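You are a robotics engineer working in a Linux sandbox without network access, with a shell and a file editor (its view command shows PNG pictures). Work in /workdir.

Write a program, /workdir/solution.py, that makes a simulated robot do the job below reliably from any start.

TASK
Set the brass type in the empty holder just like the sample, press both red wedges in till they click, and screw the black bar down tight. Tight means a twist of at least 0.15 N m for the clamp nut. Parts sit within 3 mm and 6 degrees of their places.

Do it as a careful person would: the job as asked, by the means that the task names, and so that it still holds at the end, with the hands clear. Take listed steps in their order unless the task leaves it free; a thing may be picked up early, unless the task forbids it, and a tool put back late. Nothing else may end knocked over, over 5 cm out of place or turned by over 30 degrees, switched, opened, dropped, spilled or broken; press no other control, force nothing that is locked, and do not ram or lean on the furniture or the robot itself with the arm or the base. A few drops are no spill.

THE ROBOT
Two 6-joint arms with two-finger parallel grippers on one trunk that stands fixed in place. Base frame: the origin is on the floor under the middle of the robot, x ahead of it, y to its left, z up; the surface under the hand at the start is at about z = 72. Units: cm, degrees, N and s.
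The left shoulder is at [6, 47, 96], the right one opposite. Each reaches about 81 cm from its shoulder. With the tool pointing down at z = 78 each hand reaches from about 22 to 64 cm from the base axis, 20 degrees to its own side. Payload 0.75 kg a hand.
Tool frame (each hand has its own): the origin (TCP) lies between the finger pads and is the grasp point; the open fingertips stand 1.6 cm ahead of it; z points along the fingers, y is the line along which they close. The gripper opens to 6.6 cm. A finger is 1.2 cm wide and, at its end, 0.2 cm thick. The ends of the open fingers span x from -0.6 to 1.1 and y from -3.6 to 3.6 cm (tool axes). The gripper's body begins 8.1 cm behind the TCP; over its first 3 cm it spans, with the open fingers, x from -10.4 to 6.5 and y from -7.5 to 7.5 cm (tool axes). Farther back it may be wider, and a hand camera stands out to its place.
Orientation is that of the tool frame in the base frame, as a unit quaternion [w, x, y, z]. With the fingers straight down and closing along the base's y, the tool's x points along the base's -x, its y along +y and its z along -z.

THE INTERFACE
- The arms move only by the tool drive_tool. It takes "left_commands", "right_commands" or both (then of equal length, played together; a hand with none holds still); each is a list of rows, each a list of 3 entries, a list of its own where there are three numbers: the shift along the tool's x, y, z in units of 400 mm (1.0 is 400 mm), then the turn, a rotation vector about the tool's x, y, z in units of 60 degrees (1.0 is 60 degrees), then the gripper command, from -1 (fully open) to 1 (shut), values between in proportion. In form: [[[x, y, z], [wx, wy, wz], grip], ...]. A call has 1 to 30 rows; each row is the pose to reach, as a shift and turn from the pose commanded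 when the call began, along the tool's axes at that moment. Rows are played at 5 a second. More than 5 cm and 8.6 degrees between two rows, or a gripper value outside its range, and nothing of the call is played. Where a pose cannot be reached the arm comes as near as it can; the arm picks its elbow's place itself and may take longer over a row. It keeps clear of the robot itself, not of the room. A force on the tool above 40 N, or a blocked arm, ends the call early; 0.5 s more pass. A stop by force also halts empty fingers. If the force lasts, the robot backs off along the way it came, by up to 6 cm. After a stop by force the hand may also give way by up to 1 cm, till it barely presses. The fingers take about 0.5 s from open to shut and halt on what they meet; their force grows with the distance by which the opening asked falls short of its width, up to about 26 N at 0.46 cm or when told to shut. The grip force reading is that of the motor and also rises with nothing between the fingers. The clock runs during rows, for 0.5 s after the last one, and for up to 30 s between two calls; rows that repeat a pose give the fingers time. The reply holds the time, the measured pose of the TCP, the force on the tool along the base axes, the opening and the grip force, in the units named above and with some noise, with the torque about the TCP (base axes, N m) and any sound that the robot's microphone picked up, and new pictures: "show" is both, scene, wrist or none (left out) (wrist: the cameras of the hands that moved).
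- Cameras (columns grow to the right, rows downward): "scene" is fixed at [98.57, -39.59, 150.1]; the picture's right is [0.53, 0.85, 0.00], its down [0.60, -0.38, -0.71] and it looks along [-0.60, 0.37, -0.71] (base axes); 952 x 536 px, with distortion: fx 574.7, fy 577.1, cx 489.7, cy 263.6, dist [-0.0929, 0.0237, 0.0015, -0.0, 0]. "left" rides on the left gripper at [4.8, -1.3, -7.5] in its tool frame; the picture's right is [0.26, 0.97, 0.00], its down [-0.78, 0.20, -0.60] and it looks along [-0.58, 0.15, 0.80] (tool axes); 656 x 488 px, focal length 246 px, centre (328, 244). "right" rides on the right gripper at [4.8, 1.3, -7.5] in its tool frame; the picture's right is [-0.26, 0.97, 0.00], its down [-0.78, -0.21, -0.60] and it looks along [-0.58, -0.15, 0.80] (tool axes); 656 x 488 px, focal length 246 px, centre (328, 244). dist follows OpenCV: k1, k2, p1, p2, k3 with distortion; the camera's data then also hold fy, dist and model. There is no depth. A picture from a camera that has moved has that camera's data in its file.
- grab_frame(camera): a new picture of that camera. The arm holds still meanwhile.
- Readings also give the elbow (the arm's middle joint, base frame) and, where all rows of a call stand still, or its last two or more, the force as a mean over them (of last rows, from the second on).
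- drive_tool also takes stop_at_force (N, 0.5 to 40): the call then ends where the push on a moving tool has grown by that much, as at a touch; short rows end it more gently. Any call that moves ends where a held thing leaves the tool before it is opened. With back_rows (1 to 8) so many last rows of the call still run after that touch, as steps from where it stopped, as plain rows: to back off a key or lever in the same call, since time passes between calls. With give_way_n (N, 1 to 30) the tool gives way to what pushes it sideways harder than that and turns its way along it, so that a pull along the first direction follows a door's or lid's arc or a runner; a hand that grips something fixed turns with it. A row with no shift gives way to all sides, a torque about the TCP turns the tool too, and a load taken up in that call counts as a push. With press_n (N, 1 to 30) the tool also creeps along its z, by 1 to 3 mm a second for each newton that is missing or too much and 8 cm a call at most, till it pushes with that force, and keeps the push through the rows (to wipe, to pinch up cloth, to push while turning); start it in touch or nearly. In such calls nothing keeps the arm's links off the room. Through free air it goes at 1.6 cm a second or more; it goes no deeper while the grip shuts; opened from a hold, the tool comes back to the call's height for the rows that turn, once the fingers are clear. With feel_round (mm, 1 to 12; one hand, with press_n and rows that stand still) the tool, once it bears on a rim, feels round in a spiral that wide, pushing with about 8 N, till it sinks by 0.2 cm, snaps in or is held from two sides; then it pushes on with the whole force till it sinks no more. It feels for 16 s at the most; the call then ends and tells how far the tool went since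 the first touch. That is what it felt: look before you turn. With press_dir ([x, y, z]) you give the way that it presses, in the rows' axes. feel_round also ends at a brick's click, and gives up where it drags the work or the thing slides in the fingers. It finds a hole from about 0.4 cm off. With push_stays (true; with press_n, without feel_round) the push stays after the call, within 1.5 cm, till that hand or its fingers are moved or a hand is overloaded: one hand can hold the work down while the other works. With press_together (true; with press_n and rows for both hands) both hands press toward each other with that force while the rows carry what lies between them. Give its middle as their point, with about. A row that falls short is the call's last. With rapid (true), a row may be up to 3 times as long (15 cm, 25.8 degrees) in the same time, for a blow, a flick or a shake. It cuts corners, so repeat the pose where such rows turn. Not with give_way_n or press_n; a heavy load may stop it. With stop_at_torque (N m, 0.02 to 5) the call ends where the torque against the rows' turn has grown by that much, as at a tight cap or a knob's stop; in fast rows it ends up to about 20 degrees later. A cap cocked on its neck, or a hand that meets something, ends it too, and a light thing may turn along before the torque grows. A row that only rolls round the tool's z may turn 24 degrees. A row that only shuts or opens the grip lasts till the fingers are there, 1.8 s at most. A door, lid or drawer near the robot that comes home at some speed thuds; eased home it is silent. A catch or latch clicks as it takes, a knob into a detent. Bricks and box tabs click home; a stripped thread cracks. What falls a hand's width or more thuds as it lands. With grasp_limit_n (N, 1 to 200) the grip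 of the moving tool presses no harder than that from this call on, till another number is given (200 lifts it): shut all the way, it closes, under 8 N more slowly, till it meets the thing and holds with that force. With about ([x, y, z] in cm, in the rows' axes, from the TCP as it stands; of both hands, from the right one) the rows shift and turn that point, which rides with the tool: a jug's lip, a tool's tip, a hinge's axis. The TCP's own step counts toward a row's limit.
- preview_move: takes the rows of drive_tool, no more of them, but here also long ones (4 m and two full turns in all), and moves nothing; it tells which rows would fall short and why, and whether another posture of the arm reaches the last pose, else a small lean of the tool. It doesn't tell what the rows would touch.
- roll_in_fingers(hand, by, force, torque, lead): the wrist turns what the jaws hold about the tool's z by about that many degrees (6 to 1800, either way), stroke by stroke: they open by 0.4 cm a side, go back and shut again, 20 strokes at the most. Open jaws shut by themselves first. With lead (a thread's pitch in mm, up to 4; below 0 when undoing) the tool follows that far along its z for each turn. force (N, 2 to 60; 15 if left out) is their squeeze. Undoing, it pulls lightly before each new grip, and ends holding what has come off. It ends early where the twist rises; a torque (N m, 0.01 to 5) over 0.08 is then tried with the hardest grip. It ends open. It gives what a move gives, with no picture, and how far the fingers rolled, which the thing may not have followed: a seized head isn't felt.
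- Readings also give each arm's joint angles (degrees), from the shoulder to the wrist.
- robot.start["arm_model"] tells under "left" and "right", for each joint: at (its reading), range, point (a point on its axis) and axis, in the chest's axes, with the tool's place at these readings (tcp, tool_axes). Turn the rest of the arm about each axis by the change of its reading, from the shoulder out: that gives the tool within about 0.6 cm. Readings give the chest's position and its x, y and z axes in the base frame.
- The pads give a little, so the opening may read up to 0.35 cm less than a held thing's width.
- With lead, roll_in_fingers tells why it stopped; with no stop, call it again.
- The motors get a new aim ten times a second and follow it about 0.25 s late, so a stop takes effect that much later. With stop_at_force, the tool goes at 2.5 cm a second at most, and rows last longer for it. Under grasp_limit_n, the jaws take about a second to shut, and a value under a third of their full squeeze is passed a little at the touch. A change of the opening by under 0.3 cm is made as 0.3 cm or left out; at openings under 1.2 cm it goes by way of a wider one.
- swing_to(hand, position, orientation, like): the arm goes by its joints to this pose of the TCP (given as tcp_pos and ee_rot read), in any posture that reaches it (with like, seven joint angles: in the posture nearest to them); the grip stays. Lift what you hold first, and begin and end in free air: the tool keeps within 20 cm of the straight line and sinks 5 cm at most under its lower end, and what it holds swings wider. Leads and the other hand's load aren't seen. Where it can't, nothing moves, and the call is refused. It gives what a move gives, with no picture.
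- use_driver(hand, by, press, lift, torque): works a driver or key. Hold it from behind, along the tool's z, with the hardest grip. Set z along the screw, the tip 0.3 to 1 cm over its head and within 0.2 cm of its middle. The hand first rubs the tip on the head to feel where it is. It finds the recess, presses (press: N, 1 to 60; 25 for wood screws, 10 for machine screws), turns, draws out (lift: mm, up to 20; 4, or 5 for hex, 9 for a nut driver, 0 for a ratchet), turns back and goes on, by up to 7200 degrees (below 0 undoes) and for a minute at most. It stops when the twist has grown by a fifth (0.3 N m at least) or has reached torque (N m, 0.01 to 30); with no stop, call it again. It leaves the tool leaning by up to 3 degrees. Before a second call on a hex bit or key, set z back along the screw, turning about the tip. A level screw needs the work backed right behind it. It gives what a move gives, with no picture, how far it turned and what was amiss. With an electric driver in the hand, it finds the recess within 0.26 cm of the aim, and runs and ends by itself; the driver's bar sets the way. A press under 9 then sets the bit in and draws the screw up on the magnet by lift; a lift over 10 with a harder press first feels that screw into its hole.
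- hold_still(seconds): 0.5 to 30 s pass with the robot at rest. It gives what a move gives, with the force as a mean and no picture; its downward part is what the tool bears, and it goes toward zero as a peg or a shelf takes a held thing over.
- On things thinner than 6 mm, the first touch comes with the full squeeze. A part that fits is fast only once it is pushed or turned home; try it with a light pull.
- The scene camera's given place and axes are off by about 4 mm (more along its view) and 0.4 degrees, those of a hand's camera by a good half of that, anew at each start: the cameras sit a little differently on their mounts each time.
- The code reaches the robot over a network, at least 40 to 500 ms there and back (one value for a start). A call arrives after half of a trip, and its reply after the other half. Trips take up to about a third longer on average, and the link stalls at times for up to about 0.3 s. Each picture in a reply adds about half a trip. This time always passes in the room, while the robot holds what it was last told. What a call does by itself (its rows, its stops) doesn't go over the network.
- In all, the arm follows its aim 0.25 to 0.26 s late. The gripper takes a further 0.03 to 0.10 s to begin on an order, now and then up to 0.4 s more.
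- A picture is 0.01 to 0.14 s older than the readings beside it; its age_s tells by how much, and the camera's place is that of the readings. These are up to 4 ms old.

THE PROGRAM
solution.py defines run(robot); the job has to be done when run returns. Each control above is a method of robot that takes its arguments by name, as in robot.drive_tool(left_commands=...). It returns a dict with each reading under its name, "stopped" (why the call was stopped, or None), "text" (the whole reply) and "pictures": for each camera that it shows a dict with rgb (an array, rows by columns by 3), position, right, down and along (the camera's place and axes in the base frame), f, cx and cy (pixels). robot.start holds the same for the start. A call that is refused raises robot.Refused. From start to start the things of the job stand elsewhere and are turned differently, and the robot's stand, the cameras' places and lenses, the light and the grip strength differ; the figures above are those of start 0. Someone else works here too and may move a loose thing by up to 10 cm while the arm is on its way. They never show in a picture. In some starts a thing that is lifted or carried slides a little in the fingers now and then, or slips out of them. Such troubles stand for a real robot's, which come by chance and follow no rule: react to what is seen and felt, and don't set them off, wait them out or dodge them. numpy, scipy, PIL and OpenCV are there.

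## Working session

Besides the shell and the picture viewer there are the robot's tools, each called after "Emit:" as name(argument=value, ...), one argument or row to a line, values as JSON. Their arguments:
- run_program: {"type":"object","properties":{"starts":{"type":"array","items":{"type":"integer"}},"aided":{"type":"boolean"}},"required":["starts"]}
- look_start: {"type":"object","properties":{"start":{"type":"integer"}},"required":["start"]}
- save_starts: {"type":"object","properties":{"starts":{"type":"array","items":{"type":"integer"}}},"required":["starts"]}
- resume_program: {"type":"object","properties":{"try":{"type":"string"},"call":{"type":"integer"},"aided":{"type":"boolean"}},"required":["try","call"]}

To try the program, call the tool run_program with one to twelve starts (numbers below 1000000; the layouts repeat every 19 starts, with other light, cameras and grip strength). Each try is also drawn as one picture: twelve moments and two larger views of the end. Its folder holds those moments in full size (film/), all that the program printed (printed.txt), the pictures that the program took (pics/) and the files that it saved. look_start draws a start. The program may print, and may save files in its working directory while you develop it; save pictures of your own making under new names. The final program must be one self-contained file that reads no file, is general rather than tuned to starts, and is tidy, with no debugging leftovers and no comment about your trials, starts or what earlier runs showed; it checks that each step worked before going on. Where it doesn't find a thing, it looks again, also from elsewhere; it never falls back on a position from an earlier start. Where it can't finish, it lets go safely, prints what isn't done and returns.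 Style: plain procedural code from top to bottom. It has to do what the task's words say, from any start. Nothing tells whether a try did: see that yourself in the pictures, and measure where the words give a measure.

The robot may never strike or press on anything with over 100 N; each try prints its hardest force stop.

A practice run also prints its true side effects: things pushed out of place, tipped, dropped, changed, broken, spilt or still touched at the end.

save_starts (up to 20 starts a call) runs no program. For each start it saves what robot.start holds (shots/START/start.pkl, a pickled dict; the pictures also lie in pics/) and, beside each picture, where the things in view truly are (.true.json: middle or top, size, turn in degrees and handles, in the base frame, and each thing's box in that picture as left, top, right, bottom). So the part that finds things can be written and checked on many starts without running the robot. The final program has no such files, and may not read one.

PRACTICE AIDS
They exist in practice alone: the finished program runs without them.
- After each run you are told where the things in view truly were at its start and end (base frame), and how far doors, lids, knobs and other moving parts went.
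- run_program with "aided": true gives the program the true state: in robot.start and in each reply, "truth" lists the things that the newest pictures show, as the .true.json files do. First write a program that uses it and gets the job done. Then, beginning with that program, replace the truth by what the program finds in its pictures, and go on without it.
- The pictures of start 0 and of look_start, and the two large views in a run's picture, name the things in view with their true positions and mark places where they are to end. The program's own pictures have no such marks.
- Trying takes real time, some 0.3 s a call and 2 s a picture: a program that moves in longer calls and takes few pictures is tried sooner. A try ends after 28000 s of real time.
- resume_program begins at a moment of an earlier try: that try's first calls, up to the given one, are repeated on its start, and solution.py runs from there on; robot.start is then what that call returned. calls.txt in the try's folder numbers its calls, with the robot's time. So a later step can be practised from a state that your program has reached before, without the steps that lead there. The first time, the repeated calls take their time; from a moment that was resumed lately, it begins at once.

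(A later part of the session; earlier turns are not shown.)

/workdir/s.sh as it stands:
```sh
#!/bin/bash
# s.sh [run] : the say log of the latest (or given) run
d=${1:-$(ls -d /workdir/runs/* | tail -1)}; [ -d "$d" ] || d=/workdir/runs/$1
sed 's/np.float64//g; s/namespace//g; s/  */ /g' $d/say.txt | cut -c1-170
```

Emit:
run_program(
  starts=[3009,3012,3013,3014,3015,3016,3017,3018,3019,3020,3024,3030],
)

```text
start 3009: the program ran to its end; ended at 1463 s after 646 calls; force stops 0; side effects: none; picture: runs/073_start3009/film.png
truly, at the start (base frame, cm): letter k type middle [35.6, 4.9, 73.6], turned -68.0 degrees; letter e type middle [49.9, 1.1, 73.6], turned 0.0 degrees; letter e type middle [32.9, 32.4, 73.6], turned 131.0 degrees; letter p type middle [49.5, -4.2, 73.6], turned 61.0 degrees; letter s type middle [39.3, 30.4, 73.6], turned 23.0 degrees; flower type middle [36.3, 18.5, 73.6], turned 80.0 degrees; letter w type middle [41.1, 40.9, 73.6], turned 149.0 degrees; letter a type middle [47.5, 25.2, 73.6], turned 75.0 degrees; letter r type middle [36.3, -4.2, 73.6], turned -12.0 degrees; letter m type middle [41.8, 35.4, 73.6], turned -80.0 degrees; flower type middle [39.5, 13.5, 73.6], turned 18.0 degrees; clamp bar middle [32.8, -19.9, 73.2], turned -69.0 degrees; red wedge middle [41.2, 19.4, 72.8], turned 48.0 degrees; clamp nut middle [31.7, 12.3, 72.7], turned -110.0 degrees; red wedge middle [49.1, -12.4, 72.8], turned 159.0 degrees; clamp nut middle [27.9, 6.2, 72.7], turned -162.0 degrees
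truly, at the end (base frame, cm): letter k type middle [45.0, -6.9, 74.9], turned -90.0 degrees; letter e type middle [45.0, -3.1, 74.9], turned -90.0 degrees; letter e type middle [45.0, -4.9, 74.9], turned -90.0 degrees; letter p type middle [45.0, -1.3, 74.8], turned -90.0 degrees; letter s type middle [45.0, 0.7, 74.8], turned -90.0 degrees; flower type middle [45.0, 2.9, 74.8], turned 90.0 degrees; letter w type middle [39.9, -6.6, 74.8], turned -90.0 degrees; letter a type middle [39.9, -4.1, 74.9], turned -90.0 degrees; letter r type middle [40.0, -1.8, 74.8], turned -90.0 degrees; letter m type middle [39.9, 0.5, 74.8], turned -90.0 degrees; flower type middle [39.9, 2.9, 74.8], turned 90.0 degrees; clamp bar middle [42.4, -1.0, 75.1], turned -90.0 degrees; red wedge middle [45.0, 5.1, 74.4], turned 90.0 degrees; clamp nut middle [42.5, -11.2, 75.5], turned -87.0 degrees; red wedge middle [40.0, 5.1, 74.4], turned 90.0 degrees; clamp nut middle [42.5, 9.2, 75.5], turned -126.0 degrees
clock 1463.2

start 3012: the program ran to its end; ended at 1408 s after 602 calls; force stops 0; side effects: none; picture: runs/073_start3012/film.png
truly, at the start (base frame, cm): letter k type middle [54.4, 11.9, 73.6], turned -77.0 degrees; letter e type middle [47.0, 39.8, 73.6], turned -94.0 degrees; letter e type middle [35.6, 29.8, 73.6], turned 178.0 degrees; letter p type middle [35.0, 3.3, 73.6], turned -87.0 degrees; letter s type middle [38.7, -7.7, 73.6], turned -138.0 degrees; flower type middle [39.7, 11.5, 73.6], turned 101.0 degrees; letter w type middle [54.3, -10.4, 73.6], turned 83.0 degrees; letter a type middle [46.1, 27.1, 73.6], turned 71.0 degrees; letter r type middle [39.9, 3.2, 73.6], turned 35.0 degrees; letter m type middle [34.5, 43.3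, 73.6], turned 39.0 degrees; flower type middle [38.2, 20.4, 73.6], turned 103.0 degrees; clamp bar middle [38.3, -22.5, 73.2], turned -114.0 degrees; red wedge middle [52.7, 24.5, 72.8], turned -34.0 degrees; clamp nut middle [32.3, -6.6, 72.7], turned -118.0 degrees; red wedge middle [40.5, 30.9, 72.8], turned 137.0 degrees; clamp nut middle [32.8, 23.7, 72.7], turned 38.0 degrees
truly, at the end (base frame, cm): letter k type middle [50.0, -1.9, 74.8], turned -90.0 degrees; letter e type middle [50.1, 1.9, 74.9], turned -90.0 degrees; letter e type middle [50.0, 0.1, 74.9], turned -90.0 degrees; letter p type middle [50.0, 3.7, 74.9], turned -90.0 degrees; letter s type middle [50.0, 5.7, 74.9], turned -90.0 degrees; flower type middle [50.0, 7.9, 74.9], turned 90.0 degrees; letter w type middle [45.0, -1.6, 74.9], turned -90.0 degrees; letter a type middle [44.9, 0.9, 74.9], turned -90.0 degrees; letter r type middle [45.0, 3.2, 74.9], turned -90.0 degrees; letter m type middle [45.0, 5.5, 74.9], turned -90.0 degrees; flower type middle [45.0, 7.9, 74.8], turned -90.0 degrees; clamp bar middle [47.5, 4.0, 75.1], turned -90.0 degrees; red wedge middle [45.0, 10.1, 74.4], turned 90.0 degrees; clamp nut middle [47.5, -6.2, 75.5], turned 138.0 degrees; red wedge middle [50.0, 10.1, 74.4], turned 91.0 degrees; clamp nut middle [47.5, 14.2, 75.5], turned 82.0 degrees
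clock 1408.3

start 3013: the program ran to its end; ended at 1338 s after 616 calls; force stops 0; side effects: none; picture: runs/073_start3013/film.png
truly, at the start (base frame, cm): letter k type middle [29.6, 6.9, 73.6], turned -87.0 degrees; letter e type middle [36.2, -0.4, 73.6], turned -160.0 degrees; letter e type middle [41.3, 12.0, 73.6], turned 90.0 degrees; letter p type middle [40.4, 27.3, 73.6], turned 177.0 degrees; letter s type middle [47.4, 23.7, 73.6], turned 41.0 degrees; flower type middle [35.6, 28.9, 73.6], turned 149.0 degrees; letter w type middle [30.8, 0.9, 73.6], turned 166.0 degrees; letter a type middle [35.1, 16.3, 73.6], turned -80.0 degrees; letter r type middle [38.8, 22.1, 73.6], turned -21.0 degrees; letter m type middle [48.9, -1.3, 73.6], turned 88.0 degrees; flower type middle [35.1, 6.4, 73.6], turned 45.0 degrees; clamp bar middle [34.8, -33.1, 73.2], turned -83.0 degrees; red wedge middle [29.1, 23.2, 72.8], turned -43.0 degrees; clamp nut middle [33.7, 11.7, 72.7], turned 35.0 degrees; red wedge middle [44.9, -15.0, 72.8], turned -133.0 degrees; clamp nut middle [36.1, -13.3, 72.7], turned -23.0 degrees
truly, at the end (base frame, cm): letter k type middle [45.1, -6.9, 74.8], turned -90.0 degrees; letter e type middle [45.0, -4.9, 74.9], turned -90.0 degrees; letter e type middle [45.0, -3.1, 74.8], turned -90.0 degrees; letter p type middle [45.1, -1.3, 74.8], turned -90.0 degrees; letter s type middle [45.1, 0.7, 74.8], turned -90.0 degrees; flower type middle [45.0, 2.9, 74.8], turned -90.0 degrees; letter w type middle [40.0, -6.6, 74.9], turned -90.0 degrees; letter a type middle [40.0, -4.1, 74.8], turned -90.0 degrees; letter r type middle [39.9, -1.8, 74.9], turned -90.0 degrees; letter m type middle [39.9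, 0.5, 74.8], turned -90.0 degrees; flower type middle [39.9, 2.9, 74.9], turned -90.0 degrees; clamp bar middle [42.6, -1.0, 75.1], turned -90.0 degrees; red wedge middle [40.0, 5.1, 74.4], turned 90.0 degrees; clamp nut middle [42.5, 9.2, 75.5], turned 74.0 degrees; red wedge middle [45.0, 5.1, 74.4], turned 90.0 degrees; clamp nut middle [42.5, -11.2, 75.5], turned -118.0 degrees
clock 1338.1

start 3014: the program ran to its end; ended at 1392 s after 581 calls; force stops 0; side effects: none; picture: runs/073_start3014/film.png
truly, at the start (base frame, cm): letter k type middle [39.0, 40.5, 73.6], turned -88.0 degrees; letter e type middle [42.0, 28.1, 73.6], turned -113.0 degrees; letter e type middle [47.4, 32.2, 73.6], turned -58.0 degrees; letter p type middle [38.4, 1.1, 73.6], turned -92.0 degrees; letter s type middle [53.1, 23.6, 73.6], turned 174.0 degrees; flower type middle [59.0, 8.1, 73.6], turned 89.0 degrees; letter w type middle [55.3, 15.2, 73.6], turned -16.0 degrees; letter a type middle [59.8, 37.5, 73.6], turned -120.0 degrees; letter r type middle [43.4, 20.1, 73.6], turned 97.0 degrees; letter m type middle [50.7, 37.3, 73.6], turned 42.0 degrees; flower type middle [47.0, 25.5, 73.6], turned 49.0 degrees; clamp bar middle [43.4, -15.1, 73.2], turned -74.0 degrees; red wedge middle [43.0, -0.1, 72.8], turned 34.0 degrees; clamp nut middle [59.0, -3.8, 72.7], turned -82.0 degrees; red wedge middle [41.6, 33.3, 72.8], turned 120.0 degrees; clamp nut middle [36.2, -9.3, 72.7], turned -3.0 degrees
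truly, at the end (base frame, cm): letter k type middle [55.1, -6.9, 74.8], turned -90.0 degrees; letter e type middle [55.1, -4.9, 74.9], turned -90.0 degrees; letter e type middle [55.0, -3.1, 74.9], turned -90.0 degrees; letter p type middle [55.0, -1.3, 74.9], turned -90.0 degrees; letter s type middle [55.1, 0.7, 74.9], turned -90.0 degrees; flower type middle [50.0, 2.9, 74.9], turned 90.0 degrees; letter w type middle [49.9, -6.6, 74.8], turned -90.0 degrees; letter a type middle [49.9, -4.1, 74.8], turned -90.0 degrees; letter r type middle [50.0, -1.8, 74.9], turned -90.0 degrees; letter m type middle [49.9, 0.5, 74.9], turned -90.0 degrees; flower type middle [55.1, 2.9, 74.9], turned 90.0 degrees; clamp bar middle [43.4, -15.1, 73.2], turned -74.0 degrees; red wedge middle [55.0, 5.1, 74.4], turned 90.0 degrees; clamp nut middle [39.5, 7.8, 72.7], turned -14.0 degrees; red wedge middle [38.9, 29.5, 72.8], turned -25.0 degrees; clamp nut middle [36.2, -9.3, 72.7], turned -3.0 degrees
FAILED 14 pressing a wedge in no hand can get at the wedge
clock 1391.5

start 3015: the program ran to its end; ended at 1887 s after 839 calls; force stops 0; side effects: none; picture: runs/073_start3015/film.png
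truly, at the start (base frame, cm): letter k type middle [59.2, 35.2, 73.6], turned -138.0 degrees; letter e type middle [53.5, 10.2, 73.6], turned 115.0 degrees; letter e type middle [55.9, 19.2, 73.6], turned 72.0 degrees; letter p type middle [47.1, 6.6, 73.6], turned 31.0 degrees; letter s type middle [53.9, 27.1, 73.6], turned 127.0 degrees; flower type middle [47.3, 13.0, 73.6], turned 105.0 degrees; letter w type middle [49.1, 20.7, 73.6], turned 74.0 degrees; letter a type middle [59.6, 8.6, 73.6], turned 174.0 degrees; letter r type middle [44.6, 25.8, 73.6], turned -83.0 degrees; letter m type middle [63.6, 20.4, 73.6], turned 38.0 degrees; flower type middle [44.3, -8.1, 73.6], turned 169.0 degrees; clamp bar middle [51.6, -38.4, 73.2], turned -76.0 degrees; red wedge middle [45.1, -0.9, 72.8], turned 162.0 degrees; clamp nut middle [48.1, -17.3, 72.7], turned 101.0 degrees; red wedge middle [51.0, 1.8, 72.8], turned 72.0 degrees; clamp nut middle [51.3, -23.8, 72.7], turned -134.0 degrees
truly, at the end (base frame, cm): letter k type middle [60.0, -11.9, 74.8], turned -90.0 degrees; letter e type middle [60.0, -9.9, 74.9], turned -90.0 degrees; letter e type middle [60.1, -8.1, 74.9], turned -90.0 degrees; letter p type middle [60.1, -6.3, 74.8], turned -90.0 degrees; letter s type middle [60.1, -4.3, 74.8], turned -90.0 degrees; flower type middle [60.1, -2.1, 74.8], turned 90.0 degrees; letter w type middle [54.9, -11.6, 74.8], turned -90.0 degrees; letter a type middle [55.0, -9.1, 74.9], turned -90.0 degrees; letter r type middle [55.0, -6.8, 74.8], turned -90.0 degrees; letter m type middle [54.9, -4.5, 74.8], turned -90.0 degrees; flower type middle [55.0, -2.1, 74.9], turned -90.0 degrees; clamp bar middle [57.5, -6.0, 75.1], turned -90.0 degrees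; red wedge middle [60.0, 0.1, 74.4], turned 92.0 degrees; clamp nut middle [57.5, -16.2, 75.5], turned -34.0 degrees; red wedge middle [55.0, 0.1, 74.4], turned 90.0 degrees; clamp nut middle [57.5, 4.2, 75.5], turned -88.0 degrees
clock 1887.2

start 3016: the program ran to its end; ended at 1800 s after 805 calls; force stops 0; side effects: none; picture: runs/073_start3016/film.png
truly, at the start (base frame, cm): letter k type middle [45.7, 27.9, 73.6], turned 86.0 degrees; letter e type middle [51.0, -9.4, 73.6], turned -147.0 degrees; letter e type middle [43.3, 1.6, 73.6], turned -151.0 degrees; letter p type middle [45.1, 39.8, 73.6], turned -83.0 degrees; letter s type middle [57.8, 13.6, 73.6], turned -16.0 degrees; flower type middle [53.5, 40.7, 73.6], turned 21.0 degrees; letter w type middle [49.2, 12.4, 73.6], turned 176.0 degrees; letter a type middle [64.4, 33.8, 73.6], turned 109.0 degrees; letter r type middle [53.2, 31.4, 73.6], turned -69.0 degrees; letter m type middle [60.1, 28.7, 73.6], turned -92.0 degrees; flower type middle [51.6, 17.8, 73.6], turned -144.0 degrees; clamp bar middle [46.0, -27.5, 73.2], turned -102.0 degrees; red wedge middle [63.2, 15.5, 72.8], turned -123.0 degrees; clamp nut middle [45.8, 18.7, 72.7], turned 22.0 degrees; red wedge middle [48.8, 7.7, 72.8], turned 86.0 degrees; clamp nut middle [53.3, -26.2, 72.7], turned 144.0 degrees
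truly, at the end (base frame, cm): letter k type middle [60.0, -6.9, 74.9], turned -90.0 degrees; letter e type middle [60.0, -4.9, 74.9], turned -90.0 degrees; letter e type middle [60.0, -3.1, 74.9], turned -90.0 degrees; letter p type middle [60.1, -1.3, 74.9], turned -90.0 degrees; letter s type middle [60.1, 0.7, 74.8], turned -90.0 degrees; flower type middle [60.1, 2.9, 74.8], turned -90.0 degrees; letter w type middle [55.0, -6.6, 74.8], turned -90.0 degrees; letter a type middle [55.0, -4.1, 74.8], turned -90.0 degrees; letter r type middle [54.9, -1.9, 74.9], turned -90.0 degrees; letter m type middle [55.0, 0.5, 74.8], turned -90.0 degrees; flower type middle [54.9, 2.9, 74.8], turned 90.0 degrees; clamp bar middle [57.5, -1.0, 75.1], turned -90.0 degrees; red wedge middle [55.0, 5.1, 74.4], turned 90.0 degrees; clamp nut middle [57.5, 9.2, 75.5], turned -118.0 degrees; red wedge middle [60.0, 5.1, 74.4], turned 90.0 degrees; clamp nut middle [57.5, -11.2, 75.5], turned 145.0 degrees
clock 1800.4

start 3017: the program ran to its end; ended at 1371 s after 611 calls; force stops 0; side effects: none; picture: runs/073_start3017/film.png
truly, at the start (base frame, cm): letter k type middle [47.0, 32.6, 73.6], turned 25.0 degrees; letter e type middle [49.0, -10.3, 73.6], turned 9.0 degrees; letter e type middle [45.5, 22.4, 73.6], turned 71.0 degrees; letter p type middle [40.7, 36.2, 73.6], turned 26.0 degrees; letter s type middle [36.9, 16.9, 73.6], turned 122.0 degrees; flower type middle [38.8, 45.4, 73.6], turned 175.0 degrees; letter w type middle [33.7, -0.3, 73.6], turned 15.0 degrees; letter a type middle [36.6, 30.6, 73.6], turned 44.0 degrees; letter r type middle [41.6, 27.6, 73.6], turned 37.0 degrees; letter m type middle [52.5, 35.7, 73.6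], turned 124.0 degrees; flower type middle [36.6, 8.4, 73.6], turned -93.0 degrees; clamp bar middle [41.5, -17.3, 73.2], turned 91.0 degrees; red wedge middle [54.0, 25.0, 72.8], turned -54.0 degrees; clamp nut middle [41.1, 4.7, 72.7], turned -13.0 degrees; red wedge middle [34.0, -9.4, 72.8], turned 133.0 degrees; clamp nut middle [35.8, -15.0, 72.7], turned -83.0 degrees
truly, at the end (base frame, cm): letter k type middle [50.0, -1.9, 74.8], turned -90.0 degrees; letter e type middle [50.0, 1.9, 74.8], turned -90.0 degrees; letter e type middle [50.0, 0.1, 74.8], turned -90.0 degrees; letter p type middle [50.1, 3.7, 74.8], turned -90.0 degrees; letter s type middle [50.0, 5.7, 74.9], turned -90.0 degrees; flower type middle [50.0, 7.9, 74.8], turned -90.0 degrees; letter w type middle [45.0, -1.6, 74.8], turned -90.0 degrees; letter a type middle [45.0, 0.9, 74.9], turned -90.0 degrees; letter r type middle [45.0, 3.2, 74.9], turned -90.0 degrees; letter m type middle [45.0, 5.5, 74.8], turned -90.0 degrees; flower type middle [45.0, 7.9, 74.9], turned -90.0 degrees; clamp bar middle [47.5, 3.9, 75.1], turned 90.0 degrees; red wedge middle [50.0, 10.1, 74.4], turned 90.0 degrees; clamp nut middle [47.5, 14.2, 75.5], turned -141.0 degrees; red wedge middle [45.0, 10.1, 74.4], turned 90.0 degrees; clamp nut middle [47.5, -6.2, 75.5], turned 76.0 degrees
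clock 1370.4

start 3018: the program ran to its end; ended at 1683 s after 845 calls; force stops 0; side effects: none; picture: runs/073_start3018/film.png
truly, at the start (base frame, cm): letter k type middle [48.2, 39.4, 73.6], turned -73.0 degrees; letter e type middle [61.2, -15.9, 73.6], turned -166.0 degrees; letter e type middle [54.7, 28.4, 73.6], turned -100.0 degrees; letter p type middle [52.1, 33.3, 73.6], turned -15.0 degrees; letter s type middle [57.1, 37.9, 73.6], turned -11.0 degrees; flower type middle [58.9, 20.9, 73.6], turned 153.0 degrees; letter w type middle [50.1, 28.4, 73.6], turned -84.0 degrees; letter a type middle [49.5, 5.7, 73.6], turned -6.0 degrees; letter r type middle [50.9, -4.3, 73.6], turned -164.0 degrees; letter m type middle [45.8, 11.8, 73.6], turned 54.0 degrees; flower type middle [43.9, 2.7, 73.6], turned 150.0 degrees; clamp bar middle [47.8, -27.5, 73.2], turned -89.0 degrees; red wedge middle [53.0, -19.0, 72.8], turned -17.0 degrees; clamp nut middle [52.5, -28.8, 72.7], turned -107.0 degrees; red wedge middle [44.5, -11.8, 72.8], turned -34.0 degrees; clamp nut middle [49.4, -11.9, 72.7], turned -153.0 degrees
truly, at the end (base frame, cm): letter k type middle [60.0, -6.9, 74.9], turned -90.0 degrees; letter e type middle [60.0, -4.9, 74.9], turned -90.0 degrees; letter e type middle [60.0, -3.1, 74.8], turned -90.0 degrees; letter p type middle [60.1, -1.3, 74.8], turned -90.0 degrees; letter s type middle [60.1, 0.7, 74.9], turned -90.0 degrees; flower type middle [60.1, 2.9, 74.9], turned 90.0 degrees; letter w type middle [55.0, -6.6, 74.9], turned -90.0 degrees; letter a type middle [55.0, -4.1, 74.9], turned -90.0 degrees; letter r type middle [54.9, -1.8, 74.8], turned -90.0 degrees; letter m type middle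 [54.9, 0.5, 74.9], turned -90.0 degrees; flower type middle [54.9, 2.9, 74.8], turned 90.0 degrees; clamp bar middle [57.6, -1.0, 75.1], turned -90.0 degrees; red wedge middle [55.0, 5.1, 74.4], turned 91.0 degrees; clamp nut middle [57.5, 9.2, 75.5], turned 137.0 degrees; red wedge middle [60.0, 5.1, 74.4], turned 91.0 degrees; clamp nut middle [57.5, -11.2, 75.5], turned -94.0 degrees
clock 1683.3

start 3019: the program ran to its end; ended at 1429 s after 652 calls; force stops 0; side effects: none; picture: runs/073_start3019/film.png
truly, at the start (base frame, cm): letter k type middle [57.9, 17.4, 73.6], turned -160.0 degrees; letter e type middle [44.1, -0.6, 73.6], turned -104.0 degrees; letter e type middle [39.3, 18.6, 73.6], turned -71.0 degrees; letter p type middle [47.8, 16.2, 73.6], turned 159.0 degrees; letter s type middle [46.8, 38.6, 73.6], turned 87.0 degrees; flower type middle [41.5, 30.8, 73.6], turned -69.0 degrees; letter w type middle [60.4, 29.8, 73.6], turned 161.0 degrees; letter a type middle [48.2, 30.5, 73.6], turned -30.0 degrees; letter r type middle [43.5, -6.5, 73.6], turned 172.0 degrees; letter m type middle [41.1, 40.4, 73.6], turned 73.0 degrees; flower type middle [39.6, 12.7, 73.6], turned 38.0 degrees; clamp bar middle [44.4, -27.1, 73.2], turned -82.0 degrees; red wedge middle [50.9, -15.2, 72.8], turned -49.0 degrees; clamp nut middle [39.4, -12.6, 72.7], turned -151.0 degrees; red wedge middle [53.2, 15.8, 72.8], turned -163.0 degrees; clamp nut middle [58.5, -7.8, 72.7], turned 168.0 degrees
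truly, at the end (base frame, cm): letter k type middle [55.1, -6.9, 74.8], turned -90.0 degrees; letter e type middle [55.1, -4.9, 74.9], turned -90.0 degrees; letter e type middle [55.1, -3.1, 74.8], turned -90.0 degrees; letter p type middle [55.1, -1.3, 74.8], turned -90.0 degrees; letter s type middle [55.0, 0.7, 74.8], turned -90.0 degrees; flower type middle [50.0, 2.9, 74.9], turned 90.0 degrees; letter w type middle [49.9, -6.6, 74.9], turned -90.0 degrees; letter a type middle [49.9, -4.1, 74.9], turned -90.0 degrees; letter r type middle [49.9, -1.8, 74.9], turned -90.0 degrees; letter m type middle [50.0, 0.5, 74.9], turned -90.0 degrees; flower type middle [55.0, 2.9, 74.9], turned 90.0 degrees; clamp bar middle [52.5, -1.1, 75.1], turned -90.0 degrees; red wedge middle [50.0, 5.1, 74.4], turned 90.0 degrees; clamp nut middle [52.5, -11.2, 75.5], turned 98.0 degrees; red wedge middle [55.0, 5.1, 74.4], turned 90.0 degrees; clamp nut middle [52.5, 9.2, 75.5], turned -49.0 degrees
clock 1428.9

start 3020: the program ran to its end; ended at 1777 s after 937 calls; force stops 0; side effects: none; picture: runs/073_start3020/film.png
truly, at the start (base frame, cm): letter k type middle [53.9, 34.3, 73.6], turned 26.0 degrees; letter e type middle [60.1, 21.5, 73.6], turned 163.0 degrees; letter e type middle [46.6, 34.0, 73.6], turned 24.0 degrees; letter p type middle [57.2, 7.5, 73.6], turned -5.0 degrees; letter s type middle [63.1, 8.9, 73.6], turned 13.0 degrees; flower type middle [50.4, 13.3, 73.6], turned -96.0 degrees; letter w type middle [50.0, -1.5, 73.6], turned -163.0 degrees; letter a type middle [53.7, 21.9, 73.6], turned 80.0 degrees; letter r type middle [44.0, 24.4, 73.6], turned 72.0 degrees; letter m type middle [44.3, 5.5, 73.6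], turned 127.0 degrees; flower type middle [52.5, 8.3, 73.6], turned -48.0 degrees; clamp bar middle [47.3, -39.2, 73.2], turned 117.0 degrees; red wedge middle [47.2, -8.6, 72.8], turned -84.0 degrees; clamp nut middle [48.4, -16.3, 72.7], turned -54.0 degrees; red wedge middle [43.1, -8.2, 72.8], turned 1.0 degrees; clamp nut middle [48.6, -24.5, 72.7], turned -37.0 degrees
truly, at the end (base frame, cm): letter k type middle [60.0, -11.9, 74.8], turned -90.0 degrees; letter e type middle [60.0, -8.1, 74.9], turned -90.0 degrees; letter e type middle [60.0, -9.9, 74.9], turned -90.0 degrees; letter p type middle [60.0, -6.3, 74.9], turned -90.0 degrees; letter s type middle [60.1, -4.3, 74.9], turned -90.0 degrees; flower type middle [54.9, -2.1, 74.9], turned -90.0 degrees; letter w type middle [54.9, -11.6, 74.9], turned -90.0 degrees; letter a type middle [55.0, -9.1, 74.8], turned -90.0 degrees; letter r type middle [55.0, -6.8, 74.9], turned -90.0 degrees; letter m type middle [55.0, -4.5, 74.8], turned -90.0 degrees; flower type middle [60.1, -2.1, 74.8], turned -90.0 degrees; clamp bar middle [57.5, -6.0, 75.1], turned 90.0 degrees; red wedge middle [60.0, 0.1, 74.4], turned 91.0 degrees; clamp nut middle [57.5, 4.2, 75.5], turned -22.0 degrees; red wedge middle [55.0, 0.1, 74.4], turned 91.0 degrees; clamp nut middle [57.5, -16.2, 75.5], turned 111.0 degrees
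clock 1777.0

start 3024: the program ran to its end; ended at 2580 s after 1303 calls; force stops 0; side effects: none; picture: runs/073_start3024/film.png
truly, at the start (base frame, cm): letter k type middle [47.2, -6.5, 73.6], turned -32.0 degrees; letter e type middle [45.5, -1.2, 73.6], turned 123.0 degrees; letter e type middle [46.1, 28.8, 73.6], turned -161.0 degrees; letter p type middle [41.9, 22.2, 73.6], turned -179.0 degrees; letter s type middle [50.7, 24.7, 73.6], turned 175.0 degrees; flower type middle [58.2, 16.1, 73.6], turned -18.0 degrees; letter w type middle [57.1, 32.5, 73.6], turned 178.0 degrees; letter a type middle [63.9, 17.3, 73.6], turned -30.0 degrees; letter r type middle [58.9, 21.6, 73.6], turned -71.0 degrees; letter m type middle [48.9, 33.8, 73.6], turned 38.0 degrees; flower type middle [47.4, 6.4, 73.6], turned -66.0 degrees; clamp bar middle [49.6, -33.4, 73.2], turned -87.0 degrees; red wedge middle [57.9, 10.7, 72.8], turned 41.0 degrees; clamp nut middle [45.6, -14.2, 72.7], turned 94.0 degrees; red wedge middle [45.3, 11.1, 72.8], turned -165.0 degrees; clamp nut middle [44.8, -30.8, 72.7], turned -20.0 degrees
truly, at the end (base frame, cm): letter k type middle [60.0, -11.9, 74.8], turned -90.0 degrees; letter e type middle [60.0, -10.0, 74.9], turned -90.0 degrees; letter e type middle [60.0, -8.2, 74.9], turned -90.0 degrees; letter p type middle [60.1, -6.3, 74.8], turned -90.0 degrees; letter s type middle [60.0, -4.3, 74.8], turned -90.0 degrees; flower type middle [55.0, -2.1, 74.8], turned -90.0 degrees; letter w type middle [55.0, -11.6, 74.9], turned -90.0 degrees; letter a type middle [54.9, -9.1, 74.9], turned -90.0 degrees; letter r type middle [55.0, -6.9, 74.8], turned -90.0 degrees; letter m type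 middle [55.0, -4.5, 74.8], turned -90.0 degrees; flower type middle [60.0, -2.1, 74.9], turned -89.0 degrees; clamp bar middle [57.5, -6.0, 75.1], turned -90.0 degrees; red wedge middle [55.0, 0.1, 74.4], turned 89.0 degrees; clamp nut middle [57.5, 4.2, 75.5], turned 105.0 degrees; red wedge middle [60.0, 0.1, 74.4], turned 90.0 degrees; clamp nut middle [57.5, -16.2, 75.5], turned -170.0 degrees
clock 2580.1

start 3030: the program ran to its end; ended at 1749 s after 890 calls; force stops 0; side effects: none; picture: runs/073_start3030/film.png
truly, at the start (base frame, cm): letter k type middle [53.8, 27.9, 73.6], turned 17.0 degrees; letter e type middle [58.9, 27.9, 73.6], turned 177.0 degrees; letter e type middle [46.2, 6.9, 73.6], turned -73.0 degrees; letter p type middle [50.3, 34.9, 73.6], turned -93.0 degrees; letter s type middle [48.1, 27.8, 73.6], turned -148.0 degrees; flower type middle [61.0, 33.2, 73.6], turned 101.0 degrees; letter w type middle [56.0, 9.8, 73.6], turned -31.0 degrees; letter a type middle [60.6, 22.8, 73.6], turned 87.0 degrees; letter r type middle [50.0, -8.7, 73.6], turned -177.0 degrees; letter m type middle [50.8, 2.6, 73.6], turned -172.0 degrees; flower type middle [64.1, 27.3, 73.6], turned -83.0 degrees; clamp bar middle [50.4, -34.8, 73.2], turned -84.0 degrees; red wedge middle [47.2, 17.6, 72.8], turned 161.0 degrees; clamp nut middle [45.2, 2.2, 72.7], turned -143.0 degrees; red wedge middle [55.3, 21.8, 72.8], turned -32.0 degrees; clamp nut middle [55.6, -19.5, 72.7], turned -153.0 degrees
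truly, at the end (base frame, cm): letter k type middle [60.0, -11.9, 74.8], turned -90.0 degrees; letter e type middle [60.0, -8.1, 74.9], turned -90.0 degrees; letter e type middle [60.0, -9.9, 74.9], turned -90.0 degrees; letter p type middle [60.0, -6.3, 74.8], turned -90.0 degrees; letter s type middle [60.1, -4.3, 74.8], turned -90.0 degrees; flower type middle [55.0, -2.1, 74.9], turned 90.0 degrees; letter w type middle [54.9, -11.6, 74.8], turned -90.0 degrees; letter a type middle [54.9, -9.1, 74.9], turned -90.0 degrees; letter r type middle [55.0, -6.8, 74.8], turned -90.0 degrees; letter m type middle [55.0, -4.5, 74.9], turned -90.0 degrees; flower type middle [60.1, -2.1, 74.8], turned -90.0 degrees; clamp bar middle [57.5, -6.0, 75.1], turned -90.0 degrees; red wedge middle [60.0, 0.1, 74.4], turned 91.0 degrees; clamp nut middle [57.5, 4.2, 75.5], turned -149.0 degrees; red wedge middle [55.0, 0.1, 74.4], turned 91.0 degrees; clamp nut middle [57.5, -16.2, 75.5], turned 170.0 degrees
clock 1749.1
```

```bash
cd /workdir && ./t.sh 073 150 | head -70; cat g.sh; cat t.sh
```

```text
== 073_start3009 20 takes
6  a pose is out of reach;14  a pose is out of reach;81  (left hand): SLIP;94  (left hand): SLIP;

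== 073_start3012 18 takes

== 073_start3013 21 takes
44  (right hand): SLIP;

== 073_start3014 17 takes
324  (left hand): SLIP;411  no hand can get at the wedge;430  no hand can get at the wedge;449  no hand can get at the wedge;467  no hand can get at t

== 073_start3015 28 takes

== 073_start3016 22 takes
129  not there 0.1;

== 073_start3017 18 takes

== 073_start3018 25 takes
268  (right hand): SLIP;476  (right hand): SLIP;710  (left hand): SLIP;

== 073_start3019 21 takes

== 073_start3020 25 takes

== 073_start3024 36 takes
155  (right hand): SLIP;302  (left hand): SLIP;312  stray M;481  the wedge did not click;585  the wedge did not click;597  (left hand): SLIP;613  stra

== 073_start3030 25 takes

#!/bin/bash
# g.sh run from to [filter-out]
./s.sh $1 | awk -v a=$2 -v b=$3 '$1>=a && $1<=b' | grep -v "holder\|cpu\|checkpoint\|missing\|${4:-zzz}" | sed 's/\[ /[/g; s/ \]/]/g; s/\b0\././g; s/^ //; s/np.int64//g' | cut -d' ' -f1,3- | cut -c1-135 | head -${5:-45}
#!/bin/bash
# t.sh runprefix : troubles per run
for d in runs/$1*; do echo "== $(basename $d) $(grep -c ' plan ' $d/say.txt) takes"; grep "TROUBLE\|not there\|worked loose\|stray\|REFUSED" $d/say.txt | sed 's/stopped in row [0-9]* //; s/; the commanded.*//; s/the held thing left the tool/SLIP/; s/TROUBLE//; s/  */ /g; s/stray \([a-zA-Z]*\).*/stray \1/' | awk '{$2="";printf "%s;",$0}' | cut -c1-${2:-700}; echo; done
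```

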